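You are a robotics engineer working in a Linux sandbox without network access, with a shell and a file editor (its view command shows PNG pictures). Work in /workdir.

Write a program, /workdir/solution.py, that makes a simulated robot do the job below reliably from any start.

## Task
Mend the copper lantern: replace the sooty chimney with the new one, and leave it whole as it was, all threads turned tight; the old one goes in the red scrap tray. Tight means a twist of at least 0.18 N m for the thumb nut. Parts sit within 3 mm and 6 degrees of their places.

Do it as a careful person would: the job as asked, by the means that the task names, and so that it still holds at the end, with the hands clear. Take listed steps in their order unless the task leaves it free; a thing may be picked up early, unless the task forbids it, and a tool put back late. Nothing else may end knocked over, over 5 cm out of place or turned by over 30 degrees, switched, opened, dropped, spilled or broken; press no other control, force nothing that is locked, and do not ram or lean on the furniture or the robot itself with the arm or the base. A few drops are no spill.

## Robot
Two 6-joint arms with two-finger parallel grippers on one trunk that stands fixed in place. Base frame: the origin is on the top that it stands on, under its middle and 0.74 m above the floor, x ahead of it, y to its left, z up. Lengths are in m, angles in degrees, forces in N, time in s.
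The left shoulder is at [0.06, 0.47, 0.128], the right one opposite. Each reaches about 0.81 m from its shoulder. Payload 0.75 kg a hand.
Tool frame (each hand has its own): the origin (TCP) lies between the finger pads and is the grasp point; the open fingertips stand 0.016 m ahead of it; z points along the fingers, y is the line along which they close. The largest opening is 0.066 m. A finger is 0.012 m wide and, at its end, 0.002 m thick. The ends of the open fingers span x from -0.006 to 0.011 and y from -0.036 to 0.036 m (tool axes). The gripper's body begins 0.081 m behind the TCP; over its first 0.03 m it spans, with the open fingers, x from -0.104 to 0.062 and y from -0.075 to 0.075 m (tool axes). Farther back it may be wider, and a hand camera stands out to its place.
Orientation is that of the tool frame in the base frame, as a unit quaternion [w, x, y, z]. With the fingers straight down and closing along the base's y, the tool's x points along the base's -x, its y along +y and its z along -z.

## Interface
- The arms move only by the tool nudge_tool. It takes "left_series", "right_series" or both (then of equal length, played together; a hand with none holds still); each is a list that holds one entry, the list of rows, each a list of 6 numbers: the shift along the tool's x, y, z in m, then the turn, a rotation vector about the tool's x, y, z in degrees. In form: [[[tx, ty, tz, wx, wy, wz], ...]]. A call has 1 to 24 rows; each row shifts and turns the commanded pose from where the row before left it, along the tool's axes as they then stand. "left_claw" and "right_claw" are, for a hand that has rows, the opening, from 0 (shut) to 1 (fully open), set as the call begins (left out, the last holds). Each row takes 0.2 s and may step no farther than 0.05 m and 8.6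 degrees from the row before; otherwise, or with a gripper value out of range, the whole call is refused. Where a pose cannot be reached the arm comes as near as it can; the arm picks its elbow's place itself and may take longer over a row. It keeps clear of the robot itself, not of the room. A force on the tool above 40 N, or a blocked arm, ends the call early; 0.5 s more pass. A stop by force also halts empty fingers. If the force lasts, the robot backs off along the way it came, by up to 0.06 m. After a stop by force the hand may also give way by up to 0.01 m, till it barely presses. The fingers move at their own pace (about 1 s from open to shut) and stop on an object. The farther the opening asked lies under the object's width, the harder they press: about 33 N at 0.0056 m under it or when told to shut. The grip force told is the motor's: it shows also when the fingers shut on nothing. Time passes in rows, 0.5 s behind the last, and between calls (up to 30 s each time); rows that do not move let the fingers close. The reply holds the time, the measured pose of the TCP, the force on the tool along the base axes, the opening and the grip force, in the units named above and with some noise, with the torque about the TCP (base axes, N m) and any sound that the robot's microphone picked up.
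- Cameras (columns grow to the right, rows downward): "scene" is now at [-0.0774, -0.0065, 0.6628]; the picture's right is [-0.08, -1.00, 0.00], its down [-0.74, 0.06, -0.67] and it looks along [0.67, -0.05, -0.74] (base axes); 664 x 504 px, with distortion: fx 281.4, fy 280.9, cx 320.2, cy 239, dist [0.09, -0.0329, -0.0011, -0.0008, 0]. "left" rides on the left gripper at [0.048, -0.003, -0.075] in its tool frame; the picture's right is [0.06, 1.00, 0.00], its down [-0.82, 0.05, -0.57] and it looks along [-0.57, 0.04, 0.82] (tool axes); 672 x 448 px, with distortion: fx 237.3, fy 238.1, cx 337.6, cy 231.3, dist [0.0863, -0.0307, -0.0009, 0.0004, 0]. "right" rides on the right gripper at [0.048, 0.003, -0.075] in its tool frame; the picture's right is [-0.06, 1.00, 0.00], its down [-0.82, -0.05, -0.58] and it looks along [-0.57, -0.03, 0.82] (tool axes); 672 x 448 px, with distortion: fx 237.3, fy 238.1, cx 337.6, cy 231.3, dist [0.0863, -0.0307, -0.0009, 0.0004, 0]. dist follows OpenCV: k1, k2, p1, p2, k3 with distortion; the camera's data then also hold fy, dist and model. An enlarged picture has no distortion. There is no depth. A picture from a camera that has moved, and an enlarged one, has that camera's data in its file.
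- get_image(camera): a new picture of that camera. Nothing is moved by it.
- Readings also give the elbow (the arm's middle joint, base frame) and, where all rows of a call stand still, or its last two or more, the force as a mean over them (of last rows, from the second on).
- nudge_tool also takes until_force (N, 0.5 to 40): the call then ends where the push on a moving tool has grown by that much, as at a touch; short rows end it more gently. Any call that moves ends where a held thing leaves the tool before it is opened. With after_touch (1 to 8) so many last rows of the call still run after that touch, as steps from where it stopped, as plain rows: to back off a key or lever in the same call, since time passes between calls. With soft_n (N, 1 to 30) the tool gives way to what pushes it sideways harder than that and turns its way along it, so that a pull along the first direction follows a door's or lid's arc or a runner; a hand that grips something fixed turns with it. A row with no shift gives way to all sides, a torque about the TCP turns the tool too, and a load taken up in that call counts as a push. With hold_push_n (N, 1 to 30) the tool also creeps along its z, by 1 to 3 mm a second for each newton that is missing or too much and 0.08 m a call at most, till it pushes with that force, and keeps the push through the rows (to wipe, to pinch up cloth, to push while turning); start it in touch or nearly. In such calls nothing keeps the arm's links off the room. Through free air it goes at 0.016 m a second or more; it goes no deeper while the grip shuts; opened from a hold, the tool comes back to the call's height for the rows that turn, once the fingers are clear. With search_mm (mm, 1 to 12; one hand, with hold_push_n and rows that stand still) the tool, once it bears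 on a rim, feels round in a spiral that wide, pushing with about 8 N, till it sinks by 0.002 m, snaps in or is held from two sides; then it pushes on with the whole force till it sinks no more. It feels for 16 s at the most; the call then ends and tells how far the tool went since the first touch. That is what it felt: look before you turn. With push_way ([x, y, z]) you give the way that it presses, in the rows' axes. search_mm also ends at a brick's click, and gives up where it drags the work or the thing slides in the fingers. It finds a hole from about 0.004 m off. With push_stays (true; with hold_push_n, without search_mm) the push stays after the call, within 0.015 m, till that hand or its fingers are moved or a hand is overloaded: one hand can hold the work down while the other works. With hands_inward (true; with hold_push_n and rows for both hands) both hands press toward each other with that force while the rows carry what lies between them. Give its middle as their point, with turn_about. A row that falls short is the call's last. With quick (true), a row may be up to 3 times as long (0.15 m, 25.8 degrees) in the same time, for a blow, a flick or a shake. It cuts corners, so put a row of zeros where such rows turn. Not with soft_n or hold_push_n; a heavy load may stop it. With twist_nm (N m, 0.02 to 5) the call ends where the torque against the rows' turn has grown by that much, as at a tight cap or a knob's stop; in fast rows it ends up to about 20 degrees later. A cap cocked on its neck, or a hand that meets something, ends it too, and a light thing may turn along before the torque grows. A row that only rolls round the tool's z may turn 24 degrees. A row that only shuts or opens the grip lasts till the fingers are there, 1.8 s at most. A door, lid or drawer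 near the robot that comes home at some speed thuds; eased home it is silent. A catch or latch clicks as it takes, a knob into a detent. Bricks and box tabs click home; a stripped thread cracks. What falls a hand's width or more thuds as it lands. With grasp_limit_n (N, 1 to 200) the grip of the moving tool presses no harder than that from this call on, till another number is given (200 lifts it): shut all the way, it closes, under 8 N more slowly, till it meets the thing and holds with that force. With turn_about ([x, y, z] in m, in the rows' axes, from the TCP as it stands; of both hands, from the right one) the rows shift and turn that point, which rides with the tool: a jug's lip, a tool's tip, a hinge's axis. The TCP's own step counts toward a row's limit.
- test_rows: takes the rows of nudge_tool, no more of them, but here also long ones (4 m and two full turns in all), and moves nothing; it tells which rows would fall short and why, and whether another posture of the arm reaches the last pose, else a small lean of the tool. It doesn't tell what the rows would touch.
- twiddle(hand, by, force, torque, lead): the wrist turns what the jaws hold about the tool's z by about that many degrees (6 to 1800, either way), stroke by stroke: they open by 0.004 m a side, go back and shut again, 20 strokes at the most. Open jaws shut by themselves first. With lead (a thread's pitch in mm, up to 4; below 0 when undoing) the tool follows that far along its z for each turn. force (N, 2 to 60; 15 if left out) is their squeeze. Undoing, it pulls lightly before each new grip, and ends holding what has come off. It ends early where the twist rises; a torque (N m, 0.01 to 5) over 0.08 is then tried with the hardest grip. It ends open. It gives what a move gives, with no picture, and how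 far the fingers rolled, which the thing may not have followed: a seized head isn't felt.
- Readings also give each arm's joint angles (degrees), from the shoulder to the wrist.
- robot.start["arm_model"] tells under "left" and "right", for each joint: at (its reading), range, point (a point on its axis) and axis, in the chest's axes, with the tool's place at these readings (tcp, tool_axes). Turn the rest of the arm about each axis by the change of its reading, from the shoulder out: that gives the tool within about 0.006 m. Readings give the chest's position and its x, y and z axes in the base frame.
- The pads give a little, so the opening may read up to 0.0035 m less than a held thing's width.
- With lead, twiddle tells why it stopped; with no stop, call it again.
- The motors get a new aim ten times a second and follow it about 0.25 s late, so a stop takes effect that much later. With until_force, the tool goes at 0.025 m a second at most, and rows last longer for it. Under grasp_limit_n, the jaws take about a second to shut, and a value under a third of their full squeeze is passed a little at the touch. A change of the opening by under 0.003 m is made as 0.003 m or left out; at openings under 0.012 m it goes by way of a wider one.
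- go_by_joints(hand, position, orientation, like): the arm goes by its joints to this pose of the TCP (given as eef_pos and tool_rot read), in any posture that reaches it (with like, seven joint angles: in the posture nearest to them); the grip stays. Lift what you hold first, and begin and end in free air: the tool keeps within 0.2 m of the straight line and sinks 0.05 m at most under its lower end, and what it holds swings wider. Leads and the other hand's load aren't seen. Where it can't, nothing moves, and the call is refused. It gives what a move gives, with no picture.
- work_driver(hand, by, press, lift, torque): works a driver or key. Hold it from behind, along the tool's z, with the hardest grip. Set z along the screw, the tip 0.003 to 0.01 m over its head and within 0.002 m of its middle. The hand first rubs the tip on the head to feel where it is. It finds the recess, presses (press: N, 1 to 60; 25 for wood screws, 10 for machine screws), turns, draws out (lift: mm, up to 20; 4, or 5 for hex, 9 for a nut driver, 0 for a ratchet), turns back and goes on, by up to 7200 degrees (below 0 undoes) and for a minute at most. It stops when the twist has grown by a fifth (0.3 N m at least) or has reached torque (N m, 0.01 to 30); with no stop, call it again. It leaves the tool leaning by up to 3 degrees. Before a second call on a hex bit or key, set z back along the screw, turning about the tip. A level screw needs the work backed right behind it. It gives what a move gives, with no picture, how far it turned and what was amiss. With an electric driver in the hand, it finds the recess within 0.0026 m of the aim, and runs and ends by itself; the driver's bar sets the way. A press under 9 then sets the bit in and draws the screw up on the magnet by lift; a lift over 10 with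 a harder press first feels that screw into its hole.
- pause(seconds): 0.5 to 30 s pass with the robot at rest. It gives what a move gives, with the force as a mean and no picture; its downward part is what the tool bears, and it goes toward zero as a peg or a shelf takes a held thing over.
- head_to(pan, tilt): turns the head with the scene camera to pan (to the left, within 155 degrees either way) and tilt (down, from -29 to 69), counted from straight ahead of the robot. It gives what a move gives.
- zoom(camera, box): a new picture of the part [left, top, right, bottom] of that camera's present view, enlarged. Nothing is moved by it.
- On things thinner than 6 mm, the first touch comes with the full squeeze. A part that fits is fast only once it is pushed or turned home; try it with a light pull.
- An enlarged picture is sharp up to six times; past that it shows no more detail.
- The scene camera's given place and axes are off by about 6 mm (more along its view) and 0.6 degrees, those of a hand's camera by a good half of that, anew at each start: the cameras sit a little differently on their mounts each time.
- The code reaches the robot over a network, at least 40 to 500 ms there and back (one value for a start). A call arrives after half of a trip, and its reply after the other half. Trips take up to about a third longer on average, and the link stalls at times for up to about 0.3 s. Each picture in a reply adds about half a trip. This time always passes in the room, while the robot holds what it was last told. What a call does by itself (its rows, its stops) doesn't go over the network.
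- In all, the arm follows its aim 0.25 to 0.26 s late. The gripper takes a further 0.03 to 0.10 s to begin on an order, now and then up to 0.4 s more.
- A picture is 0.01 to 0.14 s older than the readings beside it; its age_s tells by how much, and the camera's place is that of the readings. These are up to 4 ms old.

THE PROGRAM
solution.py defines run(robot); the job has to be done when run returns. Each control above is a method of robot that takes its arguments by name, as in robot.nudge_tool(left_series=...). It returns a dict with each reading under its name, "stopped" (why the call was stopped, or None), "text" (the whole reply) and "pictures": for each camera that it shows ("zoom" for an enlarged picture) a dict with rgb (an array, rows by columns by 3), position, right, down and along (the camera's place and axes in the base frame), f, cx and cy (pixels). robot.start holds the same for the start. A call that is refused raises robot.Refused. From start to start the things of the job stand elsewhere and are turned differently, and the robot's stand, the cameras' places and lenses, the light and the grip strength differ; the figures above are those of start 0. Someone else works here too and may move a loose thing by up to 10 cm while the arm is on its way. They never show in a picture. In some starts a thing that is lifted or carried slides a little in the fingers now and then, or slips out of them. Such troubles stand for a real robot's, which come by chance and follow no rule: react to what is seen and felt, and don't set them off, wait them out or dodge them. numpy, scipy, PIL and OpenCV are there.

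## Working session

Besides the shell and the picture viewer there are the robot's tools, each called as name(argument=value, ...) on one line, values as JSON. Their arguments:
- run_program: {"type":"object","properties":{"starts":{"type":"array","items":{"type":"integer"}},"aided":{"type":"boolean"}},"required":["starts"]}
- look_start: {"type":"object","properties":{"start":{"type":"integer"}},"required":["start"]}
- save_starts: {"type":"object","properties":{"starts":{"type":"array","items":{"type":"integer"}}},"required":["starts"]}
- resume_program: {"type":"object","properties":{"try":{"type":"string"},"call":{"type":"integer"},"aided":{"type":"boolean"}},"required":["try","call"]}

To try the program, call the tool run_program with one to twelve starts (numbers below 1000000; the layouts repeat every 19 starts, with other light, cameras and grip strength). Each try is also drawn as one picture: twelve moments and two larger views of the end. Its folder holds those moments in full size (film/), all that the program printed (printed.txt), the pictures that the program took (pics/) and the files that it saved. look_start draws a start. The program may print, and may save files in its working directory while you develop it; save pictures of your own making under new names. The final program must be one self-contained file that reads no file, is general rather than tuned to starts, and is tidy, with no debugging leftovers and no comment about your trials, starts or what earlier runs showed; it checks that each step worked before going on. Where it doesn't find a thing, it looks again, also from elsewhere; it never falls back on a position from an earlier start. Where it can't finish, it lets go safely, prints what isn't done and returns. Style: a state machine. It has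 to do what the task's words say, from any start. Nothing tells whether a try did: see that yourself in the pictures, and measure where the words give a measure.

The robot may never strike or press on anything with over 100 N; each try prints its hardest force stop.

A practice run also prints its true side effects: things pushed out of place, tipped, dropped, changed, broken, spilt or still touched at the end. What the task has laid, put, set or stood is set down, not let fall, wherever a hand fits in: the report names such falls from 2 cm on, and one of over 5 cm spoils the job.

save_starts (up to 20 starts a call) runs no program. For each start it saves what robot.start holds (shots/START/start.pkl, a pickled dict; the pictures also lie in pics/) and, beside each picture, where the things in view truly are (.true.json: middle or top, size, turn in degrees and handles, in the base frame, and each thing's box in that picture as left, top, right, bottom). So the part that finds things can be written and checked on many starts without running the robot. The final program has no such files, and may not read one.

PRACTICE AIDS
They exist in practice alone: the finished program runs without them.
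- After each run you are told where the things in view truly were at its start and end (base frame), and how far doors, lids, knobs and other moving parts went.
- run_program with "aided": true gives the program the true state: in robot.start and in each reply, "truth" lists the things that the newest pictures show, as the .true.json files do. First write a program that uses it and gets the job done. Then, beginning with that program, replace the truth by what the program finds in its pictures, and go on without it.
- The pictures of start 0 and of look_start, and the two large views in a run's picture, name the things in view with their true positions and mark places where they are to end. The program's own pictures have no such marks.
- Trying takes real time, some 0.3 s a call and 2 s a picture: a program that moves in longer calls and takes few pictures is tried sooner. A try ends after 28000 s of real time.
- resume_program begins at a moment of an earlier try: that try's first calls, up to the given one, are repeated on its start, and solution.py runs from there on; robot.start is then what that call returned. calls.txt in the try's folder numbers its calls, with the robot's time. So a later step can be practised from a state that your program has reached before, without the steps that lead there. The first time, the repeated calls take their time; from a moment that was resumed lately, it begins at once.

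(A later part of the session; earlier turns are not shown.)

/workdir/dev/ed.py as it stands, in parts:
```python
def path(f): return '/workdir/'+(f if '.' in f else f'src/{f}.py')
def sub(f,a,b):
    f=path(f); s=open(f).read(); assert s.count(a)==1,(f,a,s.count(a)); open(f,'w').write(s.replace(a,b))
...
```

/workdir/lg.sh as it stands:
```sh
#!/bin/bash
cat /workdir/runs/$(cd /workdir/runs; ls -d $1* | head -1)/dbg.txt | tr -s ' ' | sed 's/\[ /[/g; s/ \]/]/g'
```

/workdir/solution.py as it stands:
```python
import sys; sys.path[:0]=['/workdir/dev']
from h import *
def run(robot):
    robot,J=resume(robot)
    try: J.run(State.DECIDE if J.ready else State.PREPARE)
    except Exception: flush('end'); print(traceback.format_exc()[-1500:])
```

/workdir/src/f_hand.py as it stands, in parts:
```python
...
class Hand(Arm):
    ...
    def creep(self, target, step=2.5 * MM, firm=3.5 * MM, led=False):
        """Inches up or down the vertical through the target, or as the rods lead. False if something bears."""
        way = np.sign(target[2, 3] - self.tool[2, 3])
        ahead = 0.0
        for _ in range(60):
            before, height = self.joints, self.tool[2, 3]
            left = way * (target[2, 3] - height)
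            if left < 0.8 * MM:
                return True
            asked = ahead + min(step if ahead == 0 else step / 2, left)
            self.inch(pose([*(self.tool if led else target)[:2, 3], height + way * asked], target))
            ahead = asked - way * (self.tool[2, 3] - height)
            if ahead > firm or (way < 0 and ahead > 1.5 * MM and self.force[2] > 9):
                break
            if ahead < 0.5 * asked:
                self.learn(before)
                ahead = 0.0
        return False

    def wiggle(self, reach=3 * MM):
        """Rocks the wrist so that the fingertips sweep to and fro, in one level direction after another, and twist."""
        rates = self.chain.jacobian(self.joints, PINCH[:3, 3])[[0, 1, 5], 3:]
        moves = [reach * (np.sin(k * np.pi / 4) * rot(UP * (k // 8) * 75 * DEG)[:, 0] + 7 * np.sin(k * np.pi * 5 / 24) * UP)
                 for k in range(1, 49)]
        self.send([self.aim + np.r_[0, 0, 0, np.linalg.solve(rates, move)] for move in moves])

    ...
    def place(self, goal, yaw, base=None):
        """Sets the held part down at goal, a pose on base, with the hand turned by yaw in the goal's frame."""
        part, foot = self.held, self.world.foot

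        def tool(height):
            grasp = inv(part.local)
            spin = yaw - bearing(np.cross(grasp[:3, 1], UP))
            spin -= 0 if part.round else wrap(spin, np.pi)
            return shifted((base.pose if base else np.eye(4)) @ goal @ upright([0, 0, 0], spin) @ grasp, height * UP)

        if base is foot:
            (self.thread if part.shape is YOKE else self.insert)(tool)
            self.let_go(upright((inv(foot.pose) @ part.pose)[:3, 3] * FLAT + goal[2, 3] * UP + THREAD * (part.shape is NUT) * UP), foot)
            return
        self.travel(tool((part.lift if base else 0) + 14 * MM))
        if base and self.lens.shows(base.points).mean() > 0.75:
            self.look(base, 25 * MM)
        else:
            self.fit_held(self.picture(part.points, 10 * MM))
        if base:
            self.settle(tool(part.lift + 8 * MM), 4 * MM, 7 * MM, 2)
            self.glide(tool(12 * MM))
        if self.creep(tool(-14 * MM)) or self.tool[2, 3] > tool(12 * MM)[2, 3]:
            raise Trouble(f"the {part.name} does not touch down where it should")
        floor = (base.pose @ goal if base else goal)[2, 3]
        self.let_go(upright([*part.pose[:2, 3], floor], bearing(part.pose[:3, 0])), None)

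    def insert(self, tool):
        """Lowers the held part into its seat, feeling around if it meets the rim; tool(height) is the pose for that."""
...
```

```bash
cd /workdir && cat dev/ed.py build.py tr.sh ov.sh tw.sh; ls runs | tail -32 | tr '\n' ' '; echo; for r in runs/03[0-5]*; do f=$r/dbg.txt; [ -f $f ] || continue; n=$(grep -n -i -E "left the|slipped|lost|no longer" $f | head -3 | cut -c1-230); [ -n "$n" ] && echo "$r" && echo "$n"; done
```

```text
def path(f): return '/workdir/'+(f if '.' in f else f'src/{f}.py')
def sub(f,a,b):
    f=path(f); s=open(f).read(); assert s.count(a)==1,(f,a,s.count(a)); open(f,'w').write(s.replace(a,b))
def cut(f,a,b,new):
    f=path(f); s=open(f).read(); i=s.index(a); j=s.index(b,i) if b else len(s); open(f,'w').write(s[:i]+new+s[j:])
import glob,re,sys
out=[]
for f in sorted(glob.glob('/workdir/src/[a-g]_*.py')):
    out.append(re.sub(r'^from [a-g]_\w+ import \*\n','',open(f).read(),flags=re.M).strip('\n'))
open(sys.argv[1] if len(sys.argv)>1 else '/workdir/solution.py','w').write('\n\n\n'.join(out)+'\n')
#!/bin/bash
# troubles of all starts of a run
for d in /workdir/runs/$1*; do n=$(basename $d); echo "== $n"; /workdir/ov.sh $n | grep -E "[A-Z_]+: |Not done|Assert|Trace|mended" | cut -c1-${2:-330}; done
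#!/bin/bash
# overview of a run
/workdir/lg.sh $1 | grep -E "^(KEEP|=====|PICK|PLACE|SLIDE|MISSES|GAUGE|SHAKE|[A-Z_]+:|Not done|The lantern|Assert|Trace)" | sed -E 's/ cpu [0-9]+//; s/===== //; s/KEEP /#/; s/\.[0-9]?( |\]|$)/\1/g; s/thumb //; s/ lean 0//' | tr '\n' ';' | sed 's/;#/\n#/g'; echo
#!/bin/bash
/workdir/lg.sh $1 | grep -E "twist 6 " | awk '{printf "%s ", $3*1000}'; /workdir/lg.sh $1 | sed -n '/^TIGHTEN/,$p' | grep -E "twist|look th|TIGHTEN|left the|shut" | awk '{ if ($1=="twist") printf "%s%s ", ($2==8?"*":""),$3*1000; else if ($0 ~ /shut/) printf "\n "; else print "\n" $0 }' | grep -vE '^$|====='
023_start0 024_start4 025_start4 026_start4 027_start13 028_start13 029_start13 030_start0 030_start12 030_start4 030_start8 031_start0 031_start12 031_start4 031_start8 032_start27 032_start29 032_start39 032_start47 032_start57 032_start61 032_start63 033_start29 034_start29 035_start76 035_start79 035_start80 035_start83 035_start86 035_start88 035_start89 035_start93 
runs/032_start63
297:  #203 333.9 r travel/sweep 7 [ 112.5 -171.    45.6] lag [0. 0. 0. 0. 0. 0.] F [-0.4  0.9  1.4] Tz 0.01 w 0.0 stopped in row 7 (right hand): the held thing left the tool; the commanded pose is now the measured one
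299:SET_ASIDE: stopped in row 7 (right hand): the held thing left the tool; the commanded pose is now the measured one
1204:  #778 1084.5 r travel/sweep 30 [ 331.8 -221.    80.7] lag [0. 0. 0. 0. 0. 0.] F [-0.2 -1.1 -2.4] Tz -0.08 w 2.9 stopped in row 1 (right hand): the held thing left the tool; the commanded pose is now the measured one
runs/034_start29
509:  #824 1381.7 r travel/sweep 5 [271.9 -79.5 280.4] lag [0. 0. 0. 0. 0. 0.] F [-3.9 -4.7 -3.2] Tz -0.02 w 0.0 stopped in row 5 (right hand): the held thing left the tool; the commanded pose is now the measured one
541:d_arm.Trouble: stopped in row 5 (right hand): the held thing left the tool; the commanded pose is now the measured one
runs/035_start76
384:  #258 404.1 r draw_off/creep 2 [240.6 -73.7 194. ] lag [0. 0. 0. 0. 0. 0.] F [-0.4  0.6  0.5] Tz -0.04 w 5.9 stopped in row 2 (right hand): the held thing left the tool; the commanded pose is now the measured one
385:TAKE_OFF: stopped in row 2 (right hand): the held thing left the tool; the commanded pose is now the measured one
runs/035_start79
806:  #534 782.5 r travel/sweep 15 [257.3 -99.  234.7] lag [0. 0. 0. 0. 0. 0.] F [-0.8 -2.1 -0.5] Tz 0.0 w 0.0 heard: thud stopped in row 12 (right hand): the held thing left the tool; the commanded pose is now the measured one
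808:PUT_ON: stopped in row 12 (right hand): the held thing left the tool; the commanded pose is now the measured one
runs/035_start88
610:  #408 712.9 r travel/sweep 10 [396.5 112.4 230.1] lag [0. 0. 0. 0. 0. 0.] F [ 1.1  1.4 -2. ] Tz 0.06 w 13.7 stopped in row 6 (right hand): the held thing left the tool; the commanded pose is now the measured one
612:PUT_ON: stopped in row 6 (right hand): the held thing left the tool; the commanded pose is now the measured one
```

```bash
cd /workdir && cat dev/mock.py dev/mk.py; nproc; free -g | head -2
```

```text
"""Kinematic mock: no pictures; the world model is taken as true. Tests planning and control flow."""
import sys,pickle,time; sys.path[:0]=['/workdir/src','/workdir/dev']
import h
from h import *
LAY={0:((.29,-.035),(.417,.212,143),(.379,.052)),1:((.255,-.071),(.481,.014,45),(.392,.112)),3:((.255,-.071),(.416,.033,23),(.232,.058)),4:((.325,0),(.552,.085,45),(.4,.071)),
5:((.255,-.071),(.392,.013,57),(.332,.092)),6:((.255,-.071),(.481,.014,45),(.39,.066)),7:((.255,-.071),(.406,-.004,59),(.311,.081)),8:((.29,-.035),(.413,.151,127),(.18,-.062)),9:((.255,-.071),(.359,.136,8),(.138,-.12)),
10:((.255,-.071),(.481,.014,45),(.416,.104)),11:((.255,-.071),(.481,.014,45),(.348,.106)),12:((.325,0),(.552,.085,45),(.418,.097)),13:((.255,-.071),(.417,.011,114),(.266,.103)),15:((.255,-.071),(.481,.014,45),(.375,.093)),
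17:((.255,-.071),(.42,.028,148),(.281,.088)),18:((.255,-.071),(.481,.014,45),(.322,.027))}
class Mock:
    class Refused(Exception): pass
    def __init__(s): s.start=pickle.load(open('/workdir/shots/7/start.pkl','rb')); s.n=0
    def __getattr__(s,n): return lambda **k:dict(s.start,stopped=None,text='')
def send(A,aims,opening=None,**o):
    for a,b in zip([A.aim]+list(aims),aims): assert abs(a-b).max()<30*DEG,(a/DEG,b/DEG)
    if min(abs(a[4]) for a in aims)<6*DEG: print('STRAIGHT',(aims[-1]/DEG).round())
    P=[A.motors.forward(j) for j in [A.aim]+list(aims)]
    for a,b in zip(P,P[1:]):
        d=inv(a)@b; r=rotvec(d)/DEG
        assert norm(d[:3,3])<.05 and (norm(r)<8.6 or (norm(r[:2])<.05 and abs(r[2])<24)),(d[:3,3],r)
    A.aim=aims[-1]; e=A.aim+USUAL_SAG-A.joints; j=A.joints+np.sign(e)*np.maximum(abs(e)-np.radians([.3,.55,.3,.1,.1,.3]),0); r=A.chain.forward(j); W=A.world; A.robot.n+=1
    if A.held:
        p=A.held; T=r@p.local; z=.01
        if p is not W.foot and norm((inv(W.foot.pose@p.seat)@T)[:2,3])<.004: z=.01+p.seat[2,3]+(THREAD if p.shape is NUT else 0)
        if apply(T,p.shape.points)[:,2].min()<z-.001 and r[2,3]<A.read[2,3]: j,r=A.joints,A.read
    A.joints,A.read=j,r; A.torque=np.zeros(3)
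    if opening: A.width=opening
def jump(A,j):
    if norm(j-A.joints)>1e-6: print('JUMP',(A.joints/DEG).round(),(j/DEG).round())
    A.aim=j; A.sag=USUAL_SAG.copy(); A.joints=j+USUAL_SAG*.5; A.read=A.chain.forward(A.joints)
def shut(A,p,f): A.width=p.width
tn=Hand.turn_nut
def turn_nut(A,nut,a,firm=False):
    tn(A,nut,a,firm); A.torque[2]=.5*(A.above_seat(nut)<1e-5); return A.torque[2]
Arm.send=send; Hand.shut=shut; Hand.turn_nut=turn_nut; Arm.jump=jump; Hand.calibrate=Hand.look=Hand.fit_held=Hand.picture=lambda *a,**k:1
Hand.fit_part=lambda A,v,p,*a:(p.pose,1)
import g_job
def job(k):
    f,t,n=LAY[k]; F=upright([*f,.01],45*DEG); g_job.find_board=lambda v:F@pose([0,-.04,0]); J=Job(Mock()); W=J.world
    T={W.foot:F,W.tray:upright([*t[:2],.01],t[2]*DEG),W.new:upright([*n,.01])}
    class Se:
        def __init__(s,*a): pass
        def misses(s,p): T.update({q:q.pose for q in W.parts if q.known}); return False
        def find(s,p,*a): p.put(T[p]); return True
    sv=J.survey
    def survey(): T.update({q:q.pose for q in W.parts if q.known}); return sv()
    J.survey=survey
    g_job.Search=Se; return J
def gauge(J):
    J.park(J.hand); y=J.world.yoke; J.g=getattr(J,'g',0)+1
    y.put(y.seat@pose([0,0,.001],rot([0,{1:.07,2:-.07}.get(J.g,0),0])),J.world.foot)
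Job.gauge_yoke=gauge
import sys; sys.path[:0]=['/workdir/dev']
from mock import *
import io
for k in ([int(x) for x in sys.argv[1:]] or LAY):
    J=job(k); so=sys.stdout; sys.stdout=b=io.StringIO(); t=time.time(); e=''
    try: J.run()
    except Exception: e=traceback.format_exc()[-700:]
    sys.stdout=so; L=b.getvalue().split('\n')
    if len(sys.argv)>1: print('\n'.join(l for l in L if l and l[0] not in ' ='))
    print(k,'calls',J.robot.n,'moves',sum(l.startswith('PICK') for l in L),'leans',[l.split()[-1] for l in L if l.startswith('PICK') and not l.endswith(' 0')],'cpu',round(time.time()-t),e,*[l for l in L if l.startswith(('Trouble','Not'))])
2
               total        used        free      shared  buff/cache   available
Mem:               3           0           3           0           0           3
```

```bash
cd /workdir && cp -r src src_035 && python - <<'E'
import sys; sys.path.insert(0,'dev')
from ed import *
sub('f_hand','''            ahead = asked - way * (self.tool[2, 3] - height)
            if ahead > firm or (way < 0 and ahead > 1.5 * MM and self.force[2] > 9):
                break
            if ahead < 0.5 * asked:
''','''            gone = way * (self.tool[2, 3] - height)
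            ahead = asked - max(gone, 0)
            if ahead > firm or (way < 0 and ahead > 1.5 * MM and self.force[2] > 9):
                break
            if abs(gone) > 0.5 * asked:
''')
sub('f_hand','''        if self.creep(tool(-14 * MM)) or self.tool[2, 3] > tool(12 * MM)[2, 3]:
''','''        if not self.touch_down(tool(-14 * MM)) or self.tool[2, 3] > tool(12 * MM)[2, 3]:
''')
sub('f_hand','''    def wiggle(self''','''    def touch_down(self, target):
        """Sinks until something bears, and once more in case the joints only stuck. False if nothing does."""
        return not (self.creep(target) or self.creep(target))

    def wiggle(self''')
E
python build.py && wc -l solution.py && python -c "import solution" && cat dev/rec.py
```

```text
1839 solution.py
import time, pickle, glob, os, numpy as np
class Rec:
    """Dev proxy: logs each call and reply (pictures by their order in pics/)."""
    def __init__(s,robot):
        s._r=robot; s.start=robot.start; s.Refused=robot.Refused; s._f=open('log.pkl','wb'); s.n=0; s.npic=0
        s._log('start',{},robot.start)
    def _log(s,name,kw,r):
        d=dict(r); d['pictures']={c:{k:v for k,v in p.items() if k!='rgb'} for c,p in r.get('pictures',{}).items()}
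        pickle.dump((name,kw,d),s._f); s._f.flush()
    def __getattr__(s,name):
        def f(**kw):
            s.n+=1
            t=time.time(); r=getattr(s._r,name)(**kw); r['real']=time.time()-t; s._log(name,kw,r); s.last=r; return r
        return f
def load(run):
    from PIL import Image
    L=[]; f=open(run+'/log.pkl','rb')
    while True:
        try: L.append(pickle.load(f))
        except EOFError: break
    files=sorted((p for p in glob.glob(run+'/pics/*.png') if not os.path.basename(p).startswith('000')),key=lambda p:int(os.path.basename(p).split('_')[0]))
    pics=[]; last=L[0][2]
    for name,kw,d in L[1:]:
        if 'time' in d: last=d
        for c,p in d['pictures'].items():
            p=dict(p); p['cam']=kw['camera']; p['read']=last; p['truth']=d.get('truth'); pics.append(p)
    files=files[len(files)-len(pics):]
    for p,fn in zip(pics,files): p['file']=fn; p['rgb']=np.array(Image.open(fn).convert('RGB'))
    return L,pics
def log(run):
    L=[]; f=open(glob.glob(f'/workdir/runs/{run}*')[0]+'/log.pkl','rb')
    while True:
        try: L.append(pickle.load(f))
        except EOFError: return L
```

run_program(starts=[100,101,102,103,104,105,106,107], aided=false)

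```text
start 100: the program ran to its end; ended at 1278 s after 883 calls; force stops 0; side effects: none; picture: runs/036_start100/film.png
truly, at the start (base frame, m): new chimney middle [0.332, 0.092, 0.046], turned 45.0 degrees; ribbed amber globe middle [0.255, -0.071, 0.093], turned 45.0 degrees; copper cowl middle [0.255, -0.071, 0.152], turned 45.0 degrees; brass yoke middle [0.255, -0.071, 0.189], turned 45.0 degrees; thumb nut middle [0.219, -0.106, 0.184], turned 45.0 degrees; thumb nut middle [0.29, -0.035, 0.184], turned 45.0 degrees; sooty chimney middle [0.255, -0.071, 0.084], turned 45.0 degrees; scrap top [0.392, 0.013, 0.014], turned -123.0 degrees; lantern foot middle [0.255, -0.071, 0.1], turned 45.0 degrees; red scrap tray middle [0.392, 0.013, 0.023], turned -123.0 degrees; grey work board middle [0.283, -0.099, 0.005], turned 45.0 degrees; lantern leaflet middle [0.27, 0.36, 0.133], turned 40.0 degrees
truly, at the end (base frame, m): new chimney middle [0.256, -0.072, 0.084], turned 45.0 degrees; ribbed amber globe middle [0.256, -0.071, 0.093], turned 42.0 degrees; copper cowl middle [0.257, -0.071, 0.152], turned 41.0 degrees; brass yoke middle [0.256, -0.072, 0.189], turned 43.0 degrees; thumb nut middle [0.219, -0.106, 0.185], turned -11.0 degrees; thumb nut middle [0.292, -0.038, 0.184], turned 78.0 degrees; sooty chimney middle [0.371, 0.002, 0.05], turned 25.0 degrees; scrap top [0.392, 0.013, 0.014], turned -124.0 degrees; lantern leaflet middle [0.27, 0.36, 0.133], turned 40.0 degrees
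The lantern is mended.

start 101: the simulator could not run this start; take another

start 102: the program ran to its end; ended at 1466 s after 915 calls; force stops 0; side effects: none; picture: runs/036_start102/film.png
truly, at the start (base frame, m): new chimney middle [0.311, 0.081, 0.046], turned -114.0 degrees; ribbed amber globe middle [0.255, -0.071, 0.093], turned 45.0 degrees; copper cowl middle [0.255, -0.071, 0.152], turned 45.0 degrees; brass yoke middle [0.255, -0.071, 0.189], turned 45.0 degrees; thumb nut middle [0.219, -0.106, 0.184], turned 45.0 degrees; thumb nut middle [0.29, -0.035, 0.184], turned 45.0 degrees; sooty chimney middle [0.255, -0.071, 0.084], turned 45.0 degrees; scrap top [0.406, -0.004, 0.014], turned 59.0 degrees; lantern foot middle [0.255, -0.071, 0.1], turned 45.0 degrees; grey work board middle [0.283, -0.099, 0.005], turned 45.0 degrees; red scrap tray middle [0.406, -0.004, 0.023], turned 59.0 degrees; lantern leaflet middle [0.297, 0.351, 0.133], turned 46.0 degrees
truly, at the end (base frame, m): new chimney middle [0.257, -0.072, 0.084], turned -176.0 degrees; ribbed amber globe middle [0.258, -0.071, 0.093], turned 48.0 degrees; copper cowl middle [0.259, -0.071, 0.152], turned 48.0 degrees; brass yoke middle [0.258, -0.072, 0.189], turned 46.0 degrees; thumb nut middle [0.223, -0.108, 0.185], turned -16.0 degrees; thumb nut middle [0.292, -0.036, 0.184], turned 46.0 degrees; sooty chimney middle [0.387, -0.017, 0.05], turned -123.0 degrees; scrap top [0.406, -0.004, 0.014], turned 59.0 degrees; lantern leaflet middle [0.297, 0.351, 0.133], turned 46.0 degrees
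The lantern is mended.

start 103: the program ran to its end; ended at 1381 s after 1025 calls; force stops 0; side effects: none; picture: runs/036_start103/film.png
truly, at the start (base frame, m): new chimney middle [0.18, -0.062, 0.046], turned -47.0 degrees; ribbed amber globe middle [0.29, -0.035, 0.093], turned 45.0 degrees; copper cowl middle [0.29, -0.035, 0.152], turned 45.0 degrees; brass yoke middle [0.29, -0.035, 0.189], turned 45.0 degrees; thumb nut middle [0.255, -0.071, 0.184], turned 45.0 degrees; thumb nut middle [0.325, 0.0, 0.184], turned 45.0 degrees; sooty chimney middle [0.29, -0.035, 0.084], turned 45.0 degrees; scrap top [0.413, 0.151, 0.014], turned 127.0 degrees; lantern foot middle [0.29, -0.035, 0.1], turned 45.0 degrees; grey work board middle [0.318, -0.064, 0.005], turned 45.0 degrees; red scrap tray middle [0.413, 0.151, 0.023], turned 127.0 degrees; lantern leaflet middle [0.363, 0.399, 0.133], turned 44.0 degrees
truly, at the end (base frame, m): new chimney middle [0.29, -0.04, 0.084], turned -60.0 degrees; ribbed amber globe middle [0.291, -0.039, 0.093], turned 47.0 degrees; copper cowl middle [0.291, -0.038, 0.152], turned 44.0 degrees; brass yoke middle [0.29, -0.039, 0.189], turned 49.0 degrees; thumb nut middle [0.258, -0.077, 0.185], turned 3.0 degrees; thumb nut middle [0.323, -0.001, 0.184], turned 107.0 degrees; sooty chimney middle [0.414, 0.136, 0.05], turned 118.0 degrees; scrap top [0.413, 0.151, 0.014], turned 127.0 degrees; lantern leaflet middle [0.363, 0.399, 0.133], turned 44.0 degrees
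PUT_ON: the cowl is not where it was
PUT_ON: stopped in row 5 (right hand): the held thing left the tool; the commanded pose is now the measured one
PUT_ON: stopped in row 8 (right hand): the held thing left the tool; the commanded pose is now the measured one
The lantern is mended.

start 104: the program ran to its end; ended at 1510 s after 929 calls; force stops 0; side effects: none; picture: runs/036_start104/film.png
truly, at the start (base frame, m): new chimney middle [0.138, -0.12, 0.046], turned -105.0 degrees; ribbed amber globe middle [0.255, -0.071, 0.093], turned 45.0 degrees; copper cowl middle [0.255, -0.071, 0.152], turned 45.0 degrees; brass yoke middle [0.255, -0.071, 0.189], turned 45.0 degrees; thumb nut middle [0.219, -0.106, 0.184], turned 45.0 degrees; thumb nut middle [0.29, -0.035, 0.184], turned 45.0 degrees; sooty chimney middle [0.255, -0.071, 0.084], turned 45.0 degrees; scrap top [0.359, 0.136, 0.014], turned 8.0 degrees; lantern leaflet middle [0.288, 0.392, 0.133], turned 45.0 degrees
truly, at the end (base frame, m): new chimney middle [0.254, -0.073, 0.084], turned 174.0 degrees; ribbed amber globe middle [0.254, -0.073, 0.093], turned 50.0 degrees; copper cowl middle [0.254, -0.073, 0.152], turned 48.0 degrees; brass yoke middle [0.254, -0.073, 0.189], turned 43.0 degrees; thumb nut middle [0.218, -0.107, 0.185], turned -13.0 degrees; thumb nut middle [0.291, -0.039, 0.184], turned 3.0 degrees; sooty chimney middle [0.336, 0.122, 0.05], turned 43.0 degrees; scrap top [0.359, 0.135, 0.014], turned 8.0 degrees; lantern leaflet middle [0.288, 0.392, 0.133], turned 45.0 degrees
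The lantern is mended.

start 105: the program ran to its end; ended at 1216 s after 779 calls; force stops 2, the hardest at 51 N; side effects: none; picture: runs/036_start105/film.png
truly, at the start (base frame, m): new chimney middle [0.416, 0.104, 0.046], turned 59.0 degrees; ribbed amber globe middle [0.255, -0.071, 0.093], turned 45.0 degrees; copper cowl middle [0.255, -0.071, 0.152], turned 45.0 degrees; brass yoke middle [0.255, -0.071, 0.189], turned 45.0 degrees; thumb nut middle [0.219, -0.106, 0.184], turned 45.0 degrees; thumb nut middle [0.29, -0.035, 0.184], turned 45.0 degrees; sooty chimney middle [0.255, -0.071, 0.084], turned 45.0 degrees; scrap top [0.481, 0.014, 0.014], turned 45.0 degrees; lantern foot middle [0.255, -0.071, 0.1], turned 45.0 degrees; grey work board middle [0.283, -0.099, 0.005], turned 45.0 degrees; red scrap tray middle [0.481, 0.014, 0.023], turned 45.0 degrees; lantern leaflet middle [0.316, 0.376, 0.133], turned 36.0 degrees
truly, at the end (base frame, m): new chimney middle [0.255, -0.07, 0.084], turned 33.0 degrees; ribbed amber globe middle [0.255, -0.07, 0.093], turned 48.0 degrees; copper cowl middle [0.255, -0.07, 0.152], turned 45.0 degrees; brass yoke middle [0.315, -0.258, 0.017], turned 49.0 degrees; thumb nut middle [0.105, -0.157, 0.018], turned 0.0 degrees; thumb nut middle [0.345, -0.226, 0.018], turned -26.0 degrees; sooty chimney middle [0.475, -0.01, 0.05], turned 14.0 degrees; scrap top [0.481, 0.014, 0.014], turned 45.0 degrees; lantern leaflet middle [0.316, 0.376, 0.133], turned 36.0 degrees
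PUT_ON: stopped in row 8 (right hand): the held thing left the tool; the commanded pose is now the measured one
PUT_ON: the yoke is not where it was
PUT_ON: stopped in row 4 (right hand): the force on the tool passed its limit at 51 N (the readings are from after the stop); the commanded pose is now the measured one
PUT_ON: the yoke is not where it was
PUT_ON: the fingers missed the yoke
PUT_ON: the fingers missed the yoke
PUT_ON: the fingers missed the yoke
PUT_ON: the fingers missed the yoke
PUT_ON: stopped in row 4 (right hand): the force on the tool passed its limit at 40 N (the readings are from after the stop); the commanded pose is now the measured one
PUT_ON: the fingers missed the yoke
Not done: the yoke is not in its place; the thumb nut is not in its place; the thumb nut is not in its place; the thumb nuts are not tightened.

start 106: the program ran to its end; ended at 1326 s after 965 calls; force stops 0; side effects: none; picture: runs/036_start106/film.png
truly, at the start (base frame, m): new chimney middle [0.348, 0.106, 0.046], turned -179.0 degrees; ribbed amber globe middle [0.255, -0.071, 0.093], turned 45.0 degrees; copper cowl middle [0.255, -0.071, 0.152], turned 45.0 degrees; brass yoke middle [0.255, -0.071, 0.189], turned 45.0 degrees; thumb nut middle [0.219, -0.106, 0.184], turned 45.0 degrees; thumb nut middle [0.29, -0.035, 0.184], turned 45.0 degrees; sooty chimney middle [0.255, -0.071, 0.084], turned 45.0 degrees; scrap top [0.481, 0.014, 0.014], turned 45.0 degrees; lantern leaflet middle [0.274, 0.36, 0.133], turned 49.0 degrees
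truly, at the end (base frame, m): new chimney middle [0.255, -0.072, 0.084], turned 160.0 degrees; ribbed amber globe middle [0.255, -0.071, 0.093], turned 48.0 degrees; copper cowl middle [0.255, -0.071, 0.152], turned 39.0 degrees; brass yoke middle [0.254, -0.072, 0.189], turned 44.0 degrees; thumb nut middle [0.218, -0.107, 0.185], turned -1.0 degrees; thumb nut middle [0.29, -0.037, 0.184], turned 42.0 degrees; sooty chimney middle [0.474, -0.007, 0.05], turned 13.0 degrees; scrap top [0.481, 0.014, 0.014], turned 45.0 degrees; lantern leaflet middle [0.274, 0.36, 0.133], turned 49.0 degrees
The lantern is mended.

start 107: the program ran to its end; ended at 356 s after 240 calls; force stops 0; side effects: ln nut1 on the floor; ln fount was pushed out of place; picture: runs/036_start107/film.png
truly, at the start (base frame, m): new chimney middle [0.418, 0.097, 0.046], turned -168.0 degrees; ribbed amber globe middle [0.325, 0.0, 0.093], turned 45.0 degrees; copper cowl middle [0.325, 0.0, 0.152], turned 45.0 degrees; brass yoke middle [0.325, 0.0, 0.189], turned 45.0 degrees; thumb nut middle [0.29, -0.035, 0.184], turned 45.0 degrees; thumb nut middle [0.361, 0.035, 0.184], turned 45.0 degrees; sooty chimney middle [0.325, 0.0, 0.084], turned 45.0 degrees; scrap top [0.552, 0.085, 0.014], turned 45.0 degrees; lantern foot middle [0.325, 0.0, 0.1], turned 45.0 degrees; grey work board middle [0.354, -0.028, 0.005], turned 45.0 degrees; lantern leaflet middle [0.367, 0.415, 0.133], turned 48.0 degrees; red scrap tray middle [0.552, 0.085, 0.023], turned 45.0 degrees
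truly, at the end (base frame, m): 
SET_ASIDE: stopped in row 6 (right hand): the held thing left the tool; the commanded pose is now the measured one
SURVEY: the thumb nut is nowhere to be seen
SURVEY: the thumb nut is nowhere to be seen
SURVEY: the thumb nut is nowhere to be seen
SURVEY: the thumb nut is nowhere to be seen
SURVEY: the thumb nut is nowhere to be seen
Not done: the new chimney is not in its place; the thumb nut is not in its place; the thumb nuts are not tightened; the sooty chimney is not in the tray; the lantern is not back where it stood.
```

```bash
cd /workdir; head -c 1500 runs/036_start107/calls.txt; echo; ls runs/036_start107 | head; for r in 032_start63 035_start76 035_start79 035_start88; do echo "== $r"; grep -E "^PICK|^PLACE|held|shut/relax" runs/$r/dbg.txt | grep -A3 -E "^PICK|^PLACE|left the" | grep -vE "^--" | sed -E 's/lag \[[^]]*\]//; s/dq \[[^]]*\]//; s/to seat.*//; s/F \[[^]]*\]//; s/look [a-z ]+\[[^]]*\]//; s/\(right hand.*//' | tr -s ' ' | cut -c1-100 | tr '\n' ';' | sed 's/;PICK/\nPICK/g'; echo; done | cut -c1-420
```

```text
1 4.3 s nudge_tool
2 7.5 s nudge_tool
3 8.8 s head_to
4 8.8 s get_image
5 10.2 s go_by_joints
6 10.2 s zoom
7 11.5 s nudge_tool
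8 11.6 s zoom
9 11.9 s zoom
10 15.7 s zoom
11 16.8 s zoom
12 21.4 s nudge_tool
13 21.5 s zoom
14 22.3 s zoom
15 22.6 s zoom
16 28.2 s nudge_tool
17 31.2 s nudge_tool
18 32.3 s go_by_joints
19 34.1 s nudge_tool
20 35.8 s nudge_tool
21 35.9 s zoom
22 37.9 s nudge_tool
23 37.9 s zoom
24 39.5 s nudge_tool
25 40.4 s nudge_tool
26 41.4 s nudge_tool
27 42.4 s nudge_tool
28 43.7 s nudge_tool
29 45.3 s nudge_tool
30 47.1 s nudge_tool
31 48.9 s nudge_tool
32 50.8 s nudge_tool
33 53.0 s nudge_tool
34 55.0 s nudge_tool
35 56.0 s nudge_tool
36 56.9 s nudge_tool
37 58.5 s nudge_tool
38 61.5 s nudge_tool
39 63.2 s nudge_tool
40 64.3 s go_by_joints
41 68.3 s nudge_tool
42 68.4 s zoom
43 68.6 s zoom
44 72.3 s zoom
45 73.6 s zoom
46 76.2 s nudge_tool
47 79.8 s nudge_tool
48 81.0 s nudge_tool
49 81.1 s zoom
50 81.8 s zoom
51 82.1 s zoom
52 85.1 s nudge_tool
53 86.9 s nudge_tool
54 88.5 s nudge_tool
55 88.5 s zoom
56 90.8 s nudge_tool
57 91.8 s nudge_tool
58 92.8 s nudge_tool
59 92.8 s zoom
60 94.3 s nudge_tool
61 94.4 s zoom
62 96.0 s nudge_tool
63 97.4 s nudge_tool
64 99.8 s nudge_tool
65 100.8 s nudge_tool
66 103.2 s nudge_tool
67 103.3 s zoom
68 104.6 s nudge_tool
69 105.6 s nudge_tool
70 106.5 s nudge_tool
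71 107.5 s nudge_tool
72 108.9 s nudge_tool
73 112.7 s nudge_tool
74 113.6 s nudge_tool
75 117.2 s nudge_tool
76 117.3 s zoom
77 118.6 s nudge_tool
78 119.5 s nu
calls.txt
film
film.png
pics
printed.txt
solution.py
== 032_start63
PICK thumb nut [285. -39. 183.] yaw 3 lean 0; #98 161.4 r shut/relax 4 [283.7 -37.7 203.9] Tz 0.05 w 24.6; 42.9 held [ 1.9 0. 21.8] [-0.1 -0.4] ;PLACE thumb nut [ 332. -220. 10.] None yaw 0; #131 205.6 r shut/relax 4 [ 216.6 -105.8 198. ] Tz -0.05 w 24.8; #137 214.7 r shut/relax 4 [ 213.8 -107.5 199.7] Tz 0.03 w 25.3; #143 226.6 r shut/relax 4 [ 214.1 -108.5 198.9] Tz -0.03 w 25.2
PICK thumb nut [ 214. -109. 183.] yaw 4 lean 0; #193 318.0 r shut/relax 4 [ 214.3 -106. 203.7] Tz -0.06 w 25.0; 43.1 held [ 3. -0. 21.2] [ 0.5 -0. ] ;PLACE thumb nut [ 111. -174. 10.] None yaw 0; #203 333.9 r travel/sweep 7 [ 112.5 -171. 45.6] Tz 0.01 w 0.0 stopped in row 7 ;SET_ASIDE: stopped in row 7 
PICK yoke [247. -75. 172.] yaw -21 lean 0; #233 375.4 r shut/relax 4 [250.6 -71.9 190. ] Tz 0.02 w 19.3; 43.1 held [ 2.9 0.1 18. ] [-0.5 -0.4] ;PLACE yoke [ 205. -265. 10.] None yaw 0
PICK cowl [247. -75. 132.] yaw -2 lean 0; #266 421.0 r shut/relax 4 [248.6 -71.6 166. ] Tz -0.04 w 43.2; 43.5 held [ 3.5 -0.1 34.5] [ 0. -0.] ;PLACE cowl [ -4. -209. 10.] None yaw 0
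PICK globe [247. -74. 48.] yaw -1 lean 0; #298 465.1 r shut/relax 4 [249. -72.4 131.7] Tz 0.03 w 56.1; 43.5 held [ 2.5 -0.2 84.5] [-0.3 -0. ] ;PLACE globe [ 90. -259. 10.] None yaw 0
PICK sooty chimney [248. -74. 48.] yaw 9 lean 0; #331 509.9 r shut/relax 4 [249.5 -71.7 120. ] Tz 0.02 w 30.6; 43.5 held [ 3.3 0.9 72.2] [ 0. -0.9] ;PLACE sooty chimney [ 394. -156. 10.] None yaw 0
PICK new chimney [381. 62. 10.] yaw 11 lean 25; #366 552.0 r shut/relax 4 [383.8 57.4 78.5] Tz 0.08 w 30.4;PLACE new chimney [ 280. -274. 10.] None yaw 0
PICK new chimney [ 279. -275. 10.] yaw 4 lean 0; #393 589.7 r shut/relax 4 [ 280.8 -271.7 81.5] Tz 0.03 w 29.8;PLACE new chimney [ 0. 0. 38.] lantern yaw 9; 44.9 held [ 2.9 -0.5 71.4] [-0.1 0.4] ; 45.1 held [ 3.8 -0.4 74.7] [-0.9 0.2] ; 45.6 held [ 4.6 -0.4 74.7] [-1.5 0.2] 
PICK sooty chimney [ 395. -156. 10.] yaw -1 lean 25; #433 638.6 r shut/relax 4 [ 393.2 -159.2 80.3] Tz -0.02 w 30.7;PLACE sooty chimney [-23. -10. 4.] scrap tray yaw -3
PICK globe [ 91. -259. 10.] yaw 1 lean 0; #459 673.9 r shut/relax 4 [ 91.2 -255.3 93.5] Tz -0.04 w 55.9;PLACE globe [ 0. 0. 38.] lantern yaw 0; 45.8 held [ 2.5 0.4 83.7] [-0.6 -0.4] ; 45.4 held [ 2.7 0.2 83.7] [-0.7 -0.3] ; 45.4 held [ 3.6 0.2 83.6] [-1.3 -0.3] 
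PICK cowl [ -6. -208. 10.] yaw 0 lean 0; #495 722.3 r shut/relax 4 [ -6.7 -204.1 43.6] Tz -0.03 w 43.0;PLACE cowl [ 0. 0. 122.] lantern yaw 1; 45.4 held [ 3.4 -0.1 34. ] [-0.1 -0.1] ; 45.4 held [ 3.4 -0. 34. ] [-0.2 -0.1] ; 45.4 held [ 3.5 0. 34. ] [-0.5 -0.2] 
PICK yoke [ 206. -264. 10.] yaw 0 lean 0; #531 769.8 r shut/relax 4 [ 208.1 -259.5 27.6] Tz -0.06 w 19.3;PLACE yoke [ 0. 0. 162.] lantern yaw -19; 45.4 held [ 3.2 -0.1 19.5] [1.6 0.3] ; 45.4 held [ 3.3 -0.2 19.6] [1.8 0.4] ; 45.1 held [ 3. -0. 17.8] [1.3 0.4] 
PICK thumb nut [ 98. -172. 10.] yaw -3 lean 0; #645 897.1 r shut/relax 4 [ 96.3 -166.7 30.4] Tz -0.06 w 24.4;PLACE thumb nut [-50. 0. 167.] lantern yaw -22; 45.2 held [ 3.4 -0.2 20.5] [-0.2 0.4] ; 45.0 held [ 3.4 -0.1 20.5] [-0.2 0.2] ; 45.1 held [ 3.4 -0.1 20.4] [-0.2 0.2] 
PICK thumb nut [ 330. -220. 10.] yaw -3 lean 0; #774 1077.8 r shut/relax 4 [ 332.8 -220. 30.2] Tz 0.05 w 24.4;PLACE thumb nut [ 50. 0. 167.] lantern yaw 152; #778 1084.5 r travel/sweep 30 [ 331.8 -221. 80.7] Tz -0.08 w 2.9 stopped in row 1 ;PUT_ON: stopped in row 1 
PICK thumb nut [ 328. -221. 10.] yaw -3 lean 0; #804 1124.2 r shut/relax 4 [ 331.8 -220.5 29.8] Tz 0.03 w 24.4;PLACE thumb nut [ 50. 0. 167.] lantern yaw 152; 45.1 held [ 3.9 -0. 20.3] [-0.2 0.1] ; 45.3 held [ 3.9 -0. 20.2] [-0.3 0.1] ; 45.2 held [ 4.2 -0. 20. ] [ 0.5 -0.1] ;
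== 035_start76
PICK thumb nut [280. -41. 183.] yaw 3 lean 0; #127 211.9 r shut/relax 4 [279.4 -41. 202.9] Tz -0.02 w 24.5; 39.1 held [ 2.8 -0. 20.6] [ 0. -0.1] ;PLACE thumb nut [ 320. -223. 10.] None yaw 0; #162 254.7 r shut/relax 4 [ 205. -103.2 196.8] Tz 0.0 w 24.8; #171 266.2 r shut/relax 4 [ 202.6 -105.6 199. ] Tz -0.01 w 25.6; #176 276.4 r shut/relax 4 [ 202.6 -105.7 200.2] Tz -0.09 w 25.4
PICK thumb nut [ 202. -106. 183.] yaw 6 lean 0; #226 363.1 r shut/relax 4 [ 202.9 -103.2 204. ] Tz -0.04 w 24.7; 38.1 held [ 3.1 -0.1 21.2] [0.4 0.2] ;PLACE thumb nut [ 101. -169. 10.] None yaw 0
PICK yoke [243. -76. 172.] yaw -27 lean 0; #257 403.1 r shut/relax 4 [241. -72.9 191.2] Tz 0.05 w 19.4; #258 404.1 r draw_off/creep 2 [240.6 -73.7 194. ] Tz -0.04 w 5.9 stopped in row 2 ;TAKE_OFF: stopped in row 2 
PICK yoke [240. -76. 172.] yaw -27 lean 0; #286 441.2 r shut/relax 4 [241.8 -72.9 189.1] Tz -0.02 w 19.4; 38.9 held [ 2.5 -0. 17.6] [-0. -0.3] ;PLACE yoke [ 193. -264. 10.] None yaw 0
PICK cowl [240. -74. 132.] yaw 3 lean 0; #318 483.3 r shut/relax 4 [241.9 -72.4 165.8] Tz 0.02 w 42.8; 39.1 held [ 2.5 -0. 34.1] [ 0.7 -0. ] ;PLACE cowl [ 396. -151. 10.] None yaw 0
PICK globe [240. -75. 48.] yaw -6 lean 0; #351 521.8 r shut/relax 4 [241.6 -71. 136.3] Tz -0.03 w 56.3; 39.7 held [ 5.1 -0. 89.2] [-0.7 -0.1] ;PLACE globe [ 266. -276. 10.] None yaw 0
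PICK sooty chimney [242. -74. 48.] yaw 4 lean 0; #388 566.5 r shut/relax 4 [241.9 -70.8 119.4] Tz -0.02 w 30.4; 39.5 held [ 3.6 -0.3 71.7] [-0.3 0.2] ;PLACE sooty chimney [ 109. -243. 10.] None yaw 0
PICK new chimney [374. 52. 10.] yaw -9 lean 20; #428 615.9 r shut/relax 4 [371. 54.3 82.3] Tz 0.0 w 31.1;PLACE new chimney [ 28. -159. 10.] None yaw 0
PICK new chimney [ 29. -160. 10.] yaw 1 lean 0; #459 654.6 r shut/relax 4 [ 28.9 -154.9 82.7] Tz 0.0 w 31.3;PLACE new chimney [ 0. 0. 38.] lantern yaw 4; 39.7 held [ 5.4 1.2 72.2] [-0.9 -1.1] ; 39.5 held [ 5.5 1.2 72.2] [-0.9 -1.1] ; 39.7 held [ 7.2 1. 72. ] [-2.4 -1. ] 
PICK sooty chimney [ 110. -244. 10.] yaw -71 lean 75; #499 708.0 r shut/relax 4 [ 105.2 -242.5 71.7] Tz 0.09 w 30.1;PLACE sooty chimney [ 23. -10. 4.] scrap tray yaw 21
PICK globe [ 266. -275. 10.] yaw 1 lean 0; #533 763.2 r shut/relax 4 [ 266.4 -275.1 93.2] Tz -0.07 w 56.7;PLACE globe [ 0. 0. 38.] lantern yaw -6; 39.2 held [ 4. 0. 82.8] [-0.5 -0. ] ; 39.8 held [ 3.8 -0. 82.9] [-0.3 -0. ] ; 39.9 held [ 5. -0.1 82.8] [-1.2 0. ] 
PICK cowl [ 395. -151. 10.] yaw 1 lean 0; #581 817.0 r shut/relax 4 [ 394.4 -151. 45.1] Tz 0.01 w 42.8;PLACE cowl [ 0. 0. 122.] lantern yaw 3; 38.9 held [ 2.5 -0.1 35. ] [0.4 0.1] ; 38.9 held [ 2.5 -0. 35. ] [0.4 0.1] ; 38.9 held [ 2.5 -0.1 34.9] [0.5 0. ] 
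PICK yoke [ 193. -262. 10.] yaw 0 lean 0; #614 854.9 r shut/relax 4 [ 193.2 -260.2 26.1] Tz 0.02 w 19.4;PLACE yoke [ 0. 0. 162.] lantern yaw -27; 38.9 held [ 3.5 0.1 17.7] [ 1.8 -0.1] ; 39.0 held [ 3.4 0.1 16.3] [ 0.8 -0.1] ; 39.0 held [ 3.4 0. 16.4] [ 0.9 -0.2] 
PICK thumb nut [ 99. -166. 10.] yaw -3 lean 0; #668 951.7 r shut/relax 4 [ 102. -169.4 30. ] Tz 0.02 w 24.7;PLACE thumb nut [-50. 0. 167.] lantern yaw -29; 39.0 held [ 2.3 -0. 20. ] [ 0. -0.1] ; 38.9 held [ 2.3 -0. 19.8] [-0. -0.1] ; 38.9 held [ 2.6 -0. 19.8] [-1.4 0. ] 
PICK thumb nut [ 318. -223. 10.] yaw -4 lean 0; #838 1161.2 r shut/relax 4 [ 320.4 -221.9 30.8] Tz 0.04 w 24.5;PLACE thumb nut [ 50. 0. 167.] lantern yaw 146; 39.1 held [ 3.2 -0.1 21. ] [-0.1 0.7] ; 39.2 held [ 3.2 -0.1 20.9] [-0.2 0.7] ; 39.1 held [ 3.2 -0.1 20.8] [0. 0.5] ;
== 035_start79
PICK thumb nut [299. -35. 183.] yaw -6 lean 0; #100 165.5 r shut/relax 4 [298.6 -34.7 204.3] Tz 0.04 w 24.6; 46.6 held [ 0.9 -0. 21.6] [ 0.4 -0.1] ;PLACE thumb nut [ 339. -225. 10.] None yaw 0; #131 206.7 r shut/relax 4 [ 230.5 -101.9 196.8] Tz -0.04 w 24.4; #137 215.8 r shut/relax 4 [ 228.4 -103.6 197.9] Tz -0.02 w 24.9; #142 226.3 r shut/relax 4 [ 228.5 -104.3 199.1] Tz 0.0 w 24.9
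PICK thumb nut [ 229. -104. 183.] yaw 2 lean 0; #187 313.1 r shut/relax 4 [ 229.6 -101.5 203.5] Tz -0.05 w 24.9; 46.6 held [ 3.1 -0.1 21.3] [0.5 0.2] ;PLACE thumb nut [ 118. -157. 10.] None yaw 0
PICK yoke [263. -67. 172.] yaw -17 lean 0; #222 359.7 r shut/relax 4 [264.3 -69. 188.3] Tz 0.04 w 19.3; 46.0 held [ 1.8 0. 15.9] [0.4 0.3] ;PLACE yoke [ 213. -269. 10.] None yaw 0
PICK cowl [266. -73. 132.] yaw 3 lean 0; #263 413.2 r shut/relax 4 [265.7 -67.2 168. ] Tz -0.01 w 43.1; 46.2 held [ 4.5 0.1 36.6] [-0.1 -0.3] ;PLACE cowl [ 14. -202. 10.] None yaw 0
PICK globe [262. -71. 48.] yaw 3 lean 0; #296 458.4 r shut/relax 4 [264. -69.6 132.3] Tz -0.05 w 56.3; 46.2 held [ 1.6 -0. 85. ] [ 0.5 -0.1] ;PLACE globe [ 109. -252. 10.] None yaw 0
PICK sooty chimney [263. -70. 48.] yaw 13 lean 0; #331 507.6 r shut/relax 4 [263.9 -67.1 119.4] Tz 0.01 w 30.5; 46.4 held [ 3.1 -0.4 72. ] [0.6 0.3] ;PLACE sooty chimney [ 402. -160. 10.] None yaw 0
PICK new chimney [239. 60. 10.] yaw 149 lean 0; #363 553.4 r shut/relax 4 [239.1 61. 82.1] Tz -0.02 w 30.8;PLACE new chimney [ 0. 0. 38.] lantern yaw 13; 46.0 held [ 3.6 0.9 72. ] [-0.6 -0.9] ; 45.5 held [ 3.6 0.9 72. ] [-0.6 -0.9] ; 46.8 held [ 6.6 1.3 71.6] [-3.2 -1.2] 
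PICK sooty chimney [ 405. -156. 10.] yaw 0 lean 20; #409 612.6 r shut/relax 4 [ 402.7 -157.8 83.3] Tz 0.01 w 30.2;PLACE sooty chimney [-23. -10. 4.] scrap tray yaw -1; 23.6 held [23.4 0.1 69.8] [-19.8 -0.1] 
PICK globe [ 108. -252. 10.] yaw -3 lean 0; #440 654.9 r shut/relax 4 [ 109.5 -249.6 94.7] Tz 0.04 w 55.2;PLACE globe [ 0. 0. 38.] lantern yaw 3; 45.0 held [ 3.6 0.2 84.7] [-0.2 -0.2] ; 44.6 held [ 3.6 0.1 84.7] [-0.2 -0.1] ; 44.8 held [ 4.9 -0. 84.6] [-1.1 -0.1] 
PICK cowl [ 15. -205. 10.] yaw 2 lean 0; #489 717.7 r shut/relax 4 [ 14.2 -202.7 44.2] Tz -0.03 w 43.4;PLACE cowl [ 0. 0. 122.] lantern yaw 1; 44.6 held [ 2.2 -0.1 34.3] [0.1 0.1] ; 44.6 held [ 2.1 -0.1 34.3] [0.1 0.1] ; 44.6 held [ 2.3 -0.1 34.3] [-0.2 0.1] 
PICK yoke [ 213. -268. 10.] yaw -1 lean 0; #530 771.6 r shut/relax 4 [ 214.6 -264.3 26.4] Tz -0.02 w 19.3;PLACE yoke [ 0. 0. 162.] lantern yaw -19; #534 782.5 r travel/sweep 15 [257.3 -99. 234.7] Tz 0.0 w 0.0 heard: thud stopped in row 12 ;PUT_ON: stopped in row 12 ;
== 035_start88
PICK thumb nut [302. -50. 183.] yaw 2 lean 0; #129 254.3 r shut/relax 4 [304.1 -46.7 202.9] Tz 0.0 w 24.7; 38.4 held [ 2.9 -0.1 19.3] [0.6 0.1] ;PLACE thumb nut [ 319. -241. 10.] None yaw 0; #165 310.4 r shut/relax 4 [ 227.2 -108.7 200. ] Tz 0.01 w 24.8; #173 323.4 r shut/relax 4 [ 224.6 -111.7 197.5] Tz -0.02 w 25.4; #178 335.0 r shut/relax 4 [ 224.8 -110.9 198.5] Tz 0.01 w 25.6
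PICK thumb nut [ 225. -112. 182.] yaw -1 lean 0; #226 434.6 r shut/relax 4 [ 224.9 -110.8 203.2] Tz -0.04 w 25.0; 37.9 held [ 0.1 -0.2 20.4] [1.4 0.5] ;PLACE thumb nut [ 121. -166. 10.] None yaw 0
PICK yoke [265. -79. 172.] yaw -24 lean 0; #261 488.8 r shut/relax 4 [265.3 -77.2 187.9] Tz 0.03 w 19.4; 38.1 held [ 3.6 0. 16. ] [0.4 0.1] ;PLACE yoke [427. -73. 10.] None yaw 0
PICK cowl [258. -82. 132.] yaw -5 lean 0; #302 549.8 r shut/relax 4 [262.6 -78.2 164.4] Tz -0.03 w 43.2; 38.0 held [ 3.1 -0. 33.3] [ 0.2 -0. ] ;PLACE cowl [ 214. -240. 10.] None yaw 0
PICK globe [262. -81. 48.] yaw -4 lean 0; #332 596.4 r shut/relax 4 [263. -79.1 130.7] Tz -0.01 w 56.3; 37.9 held [ 2.4 0.1 83.6] [ 0.3 -0.2] ;PLACE globe [ 373. -189. 10.] None yaw 0
PICK sooty chimney [263. -81. 48.] yaw 5 lean 0; #369 651.4 r shut/relax 4 [264.2 -78.4 119.4] Tz 0.02 w 30.6; 38.0 held [ 2.4 0. 71.8] [ 0. -0.] ;PLACE sooty chimney [ 275. -282. 10.] None yaw 0
PICK new chimney [426. 93. 10.] yaw 3 lean 35; #404 704.6 r shut/relax 4 [426.2 93.2 76.1] Tz -0.04 w 31.0;PLACE new chimney [123. -82. 10.] None yaw 0; #408 712.9 r travel/sweep 10 [396.5 112.4 230.1] Tz 0.06 w 13.7 stopped in row 6 ;PUT_ON: stopped in row 6 ;
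```

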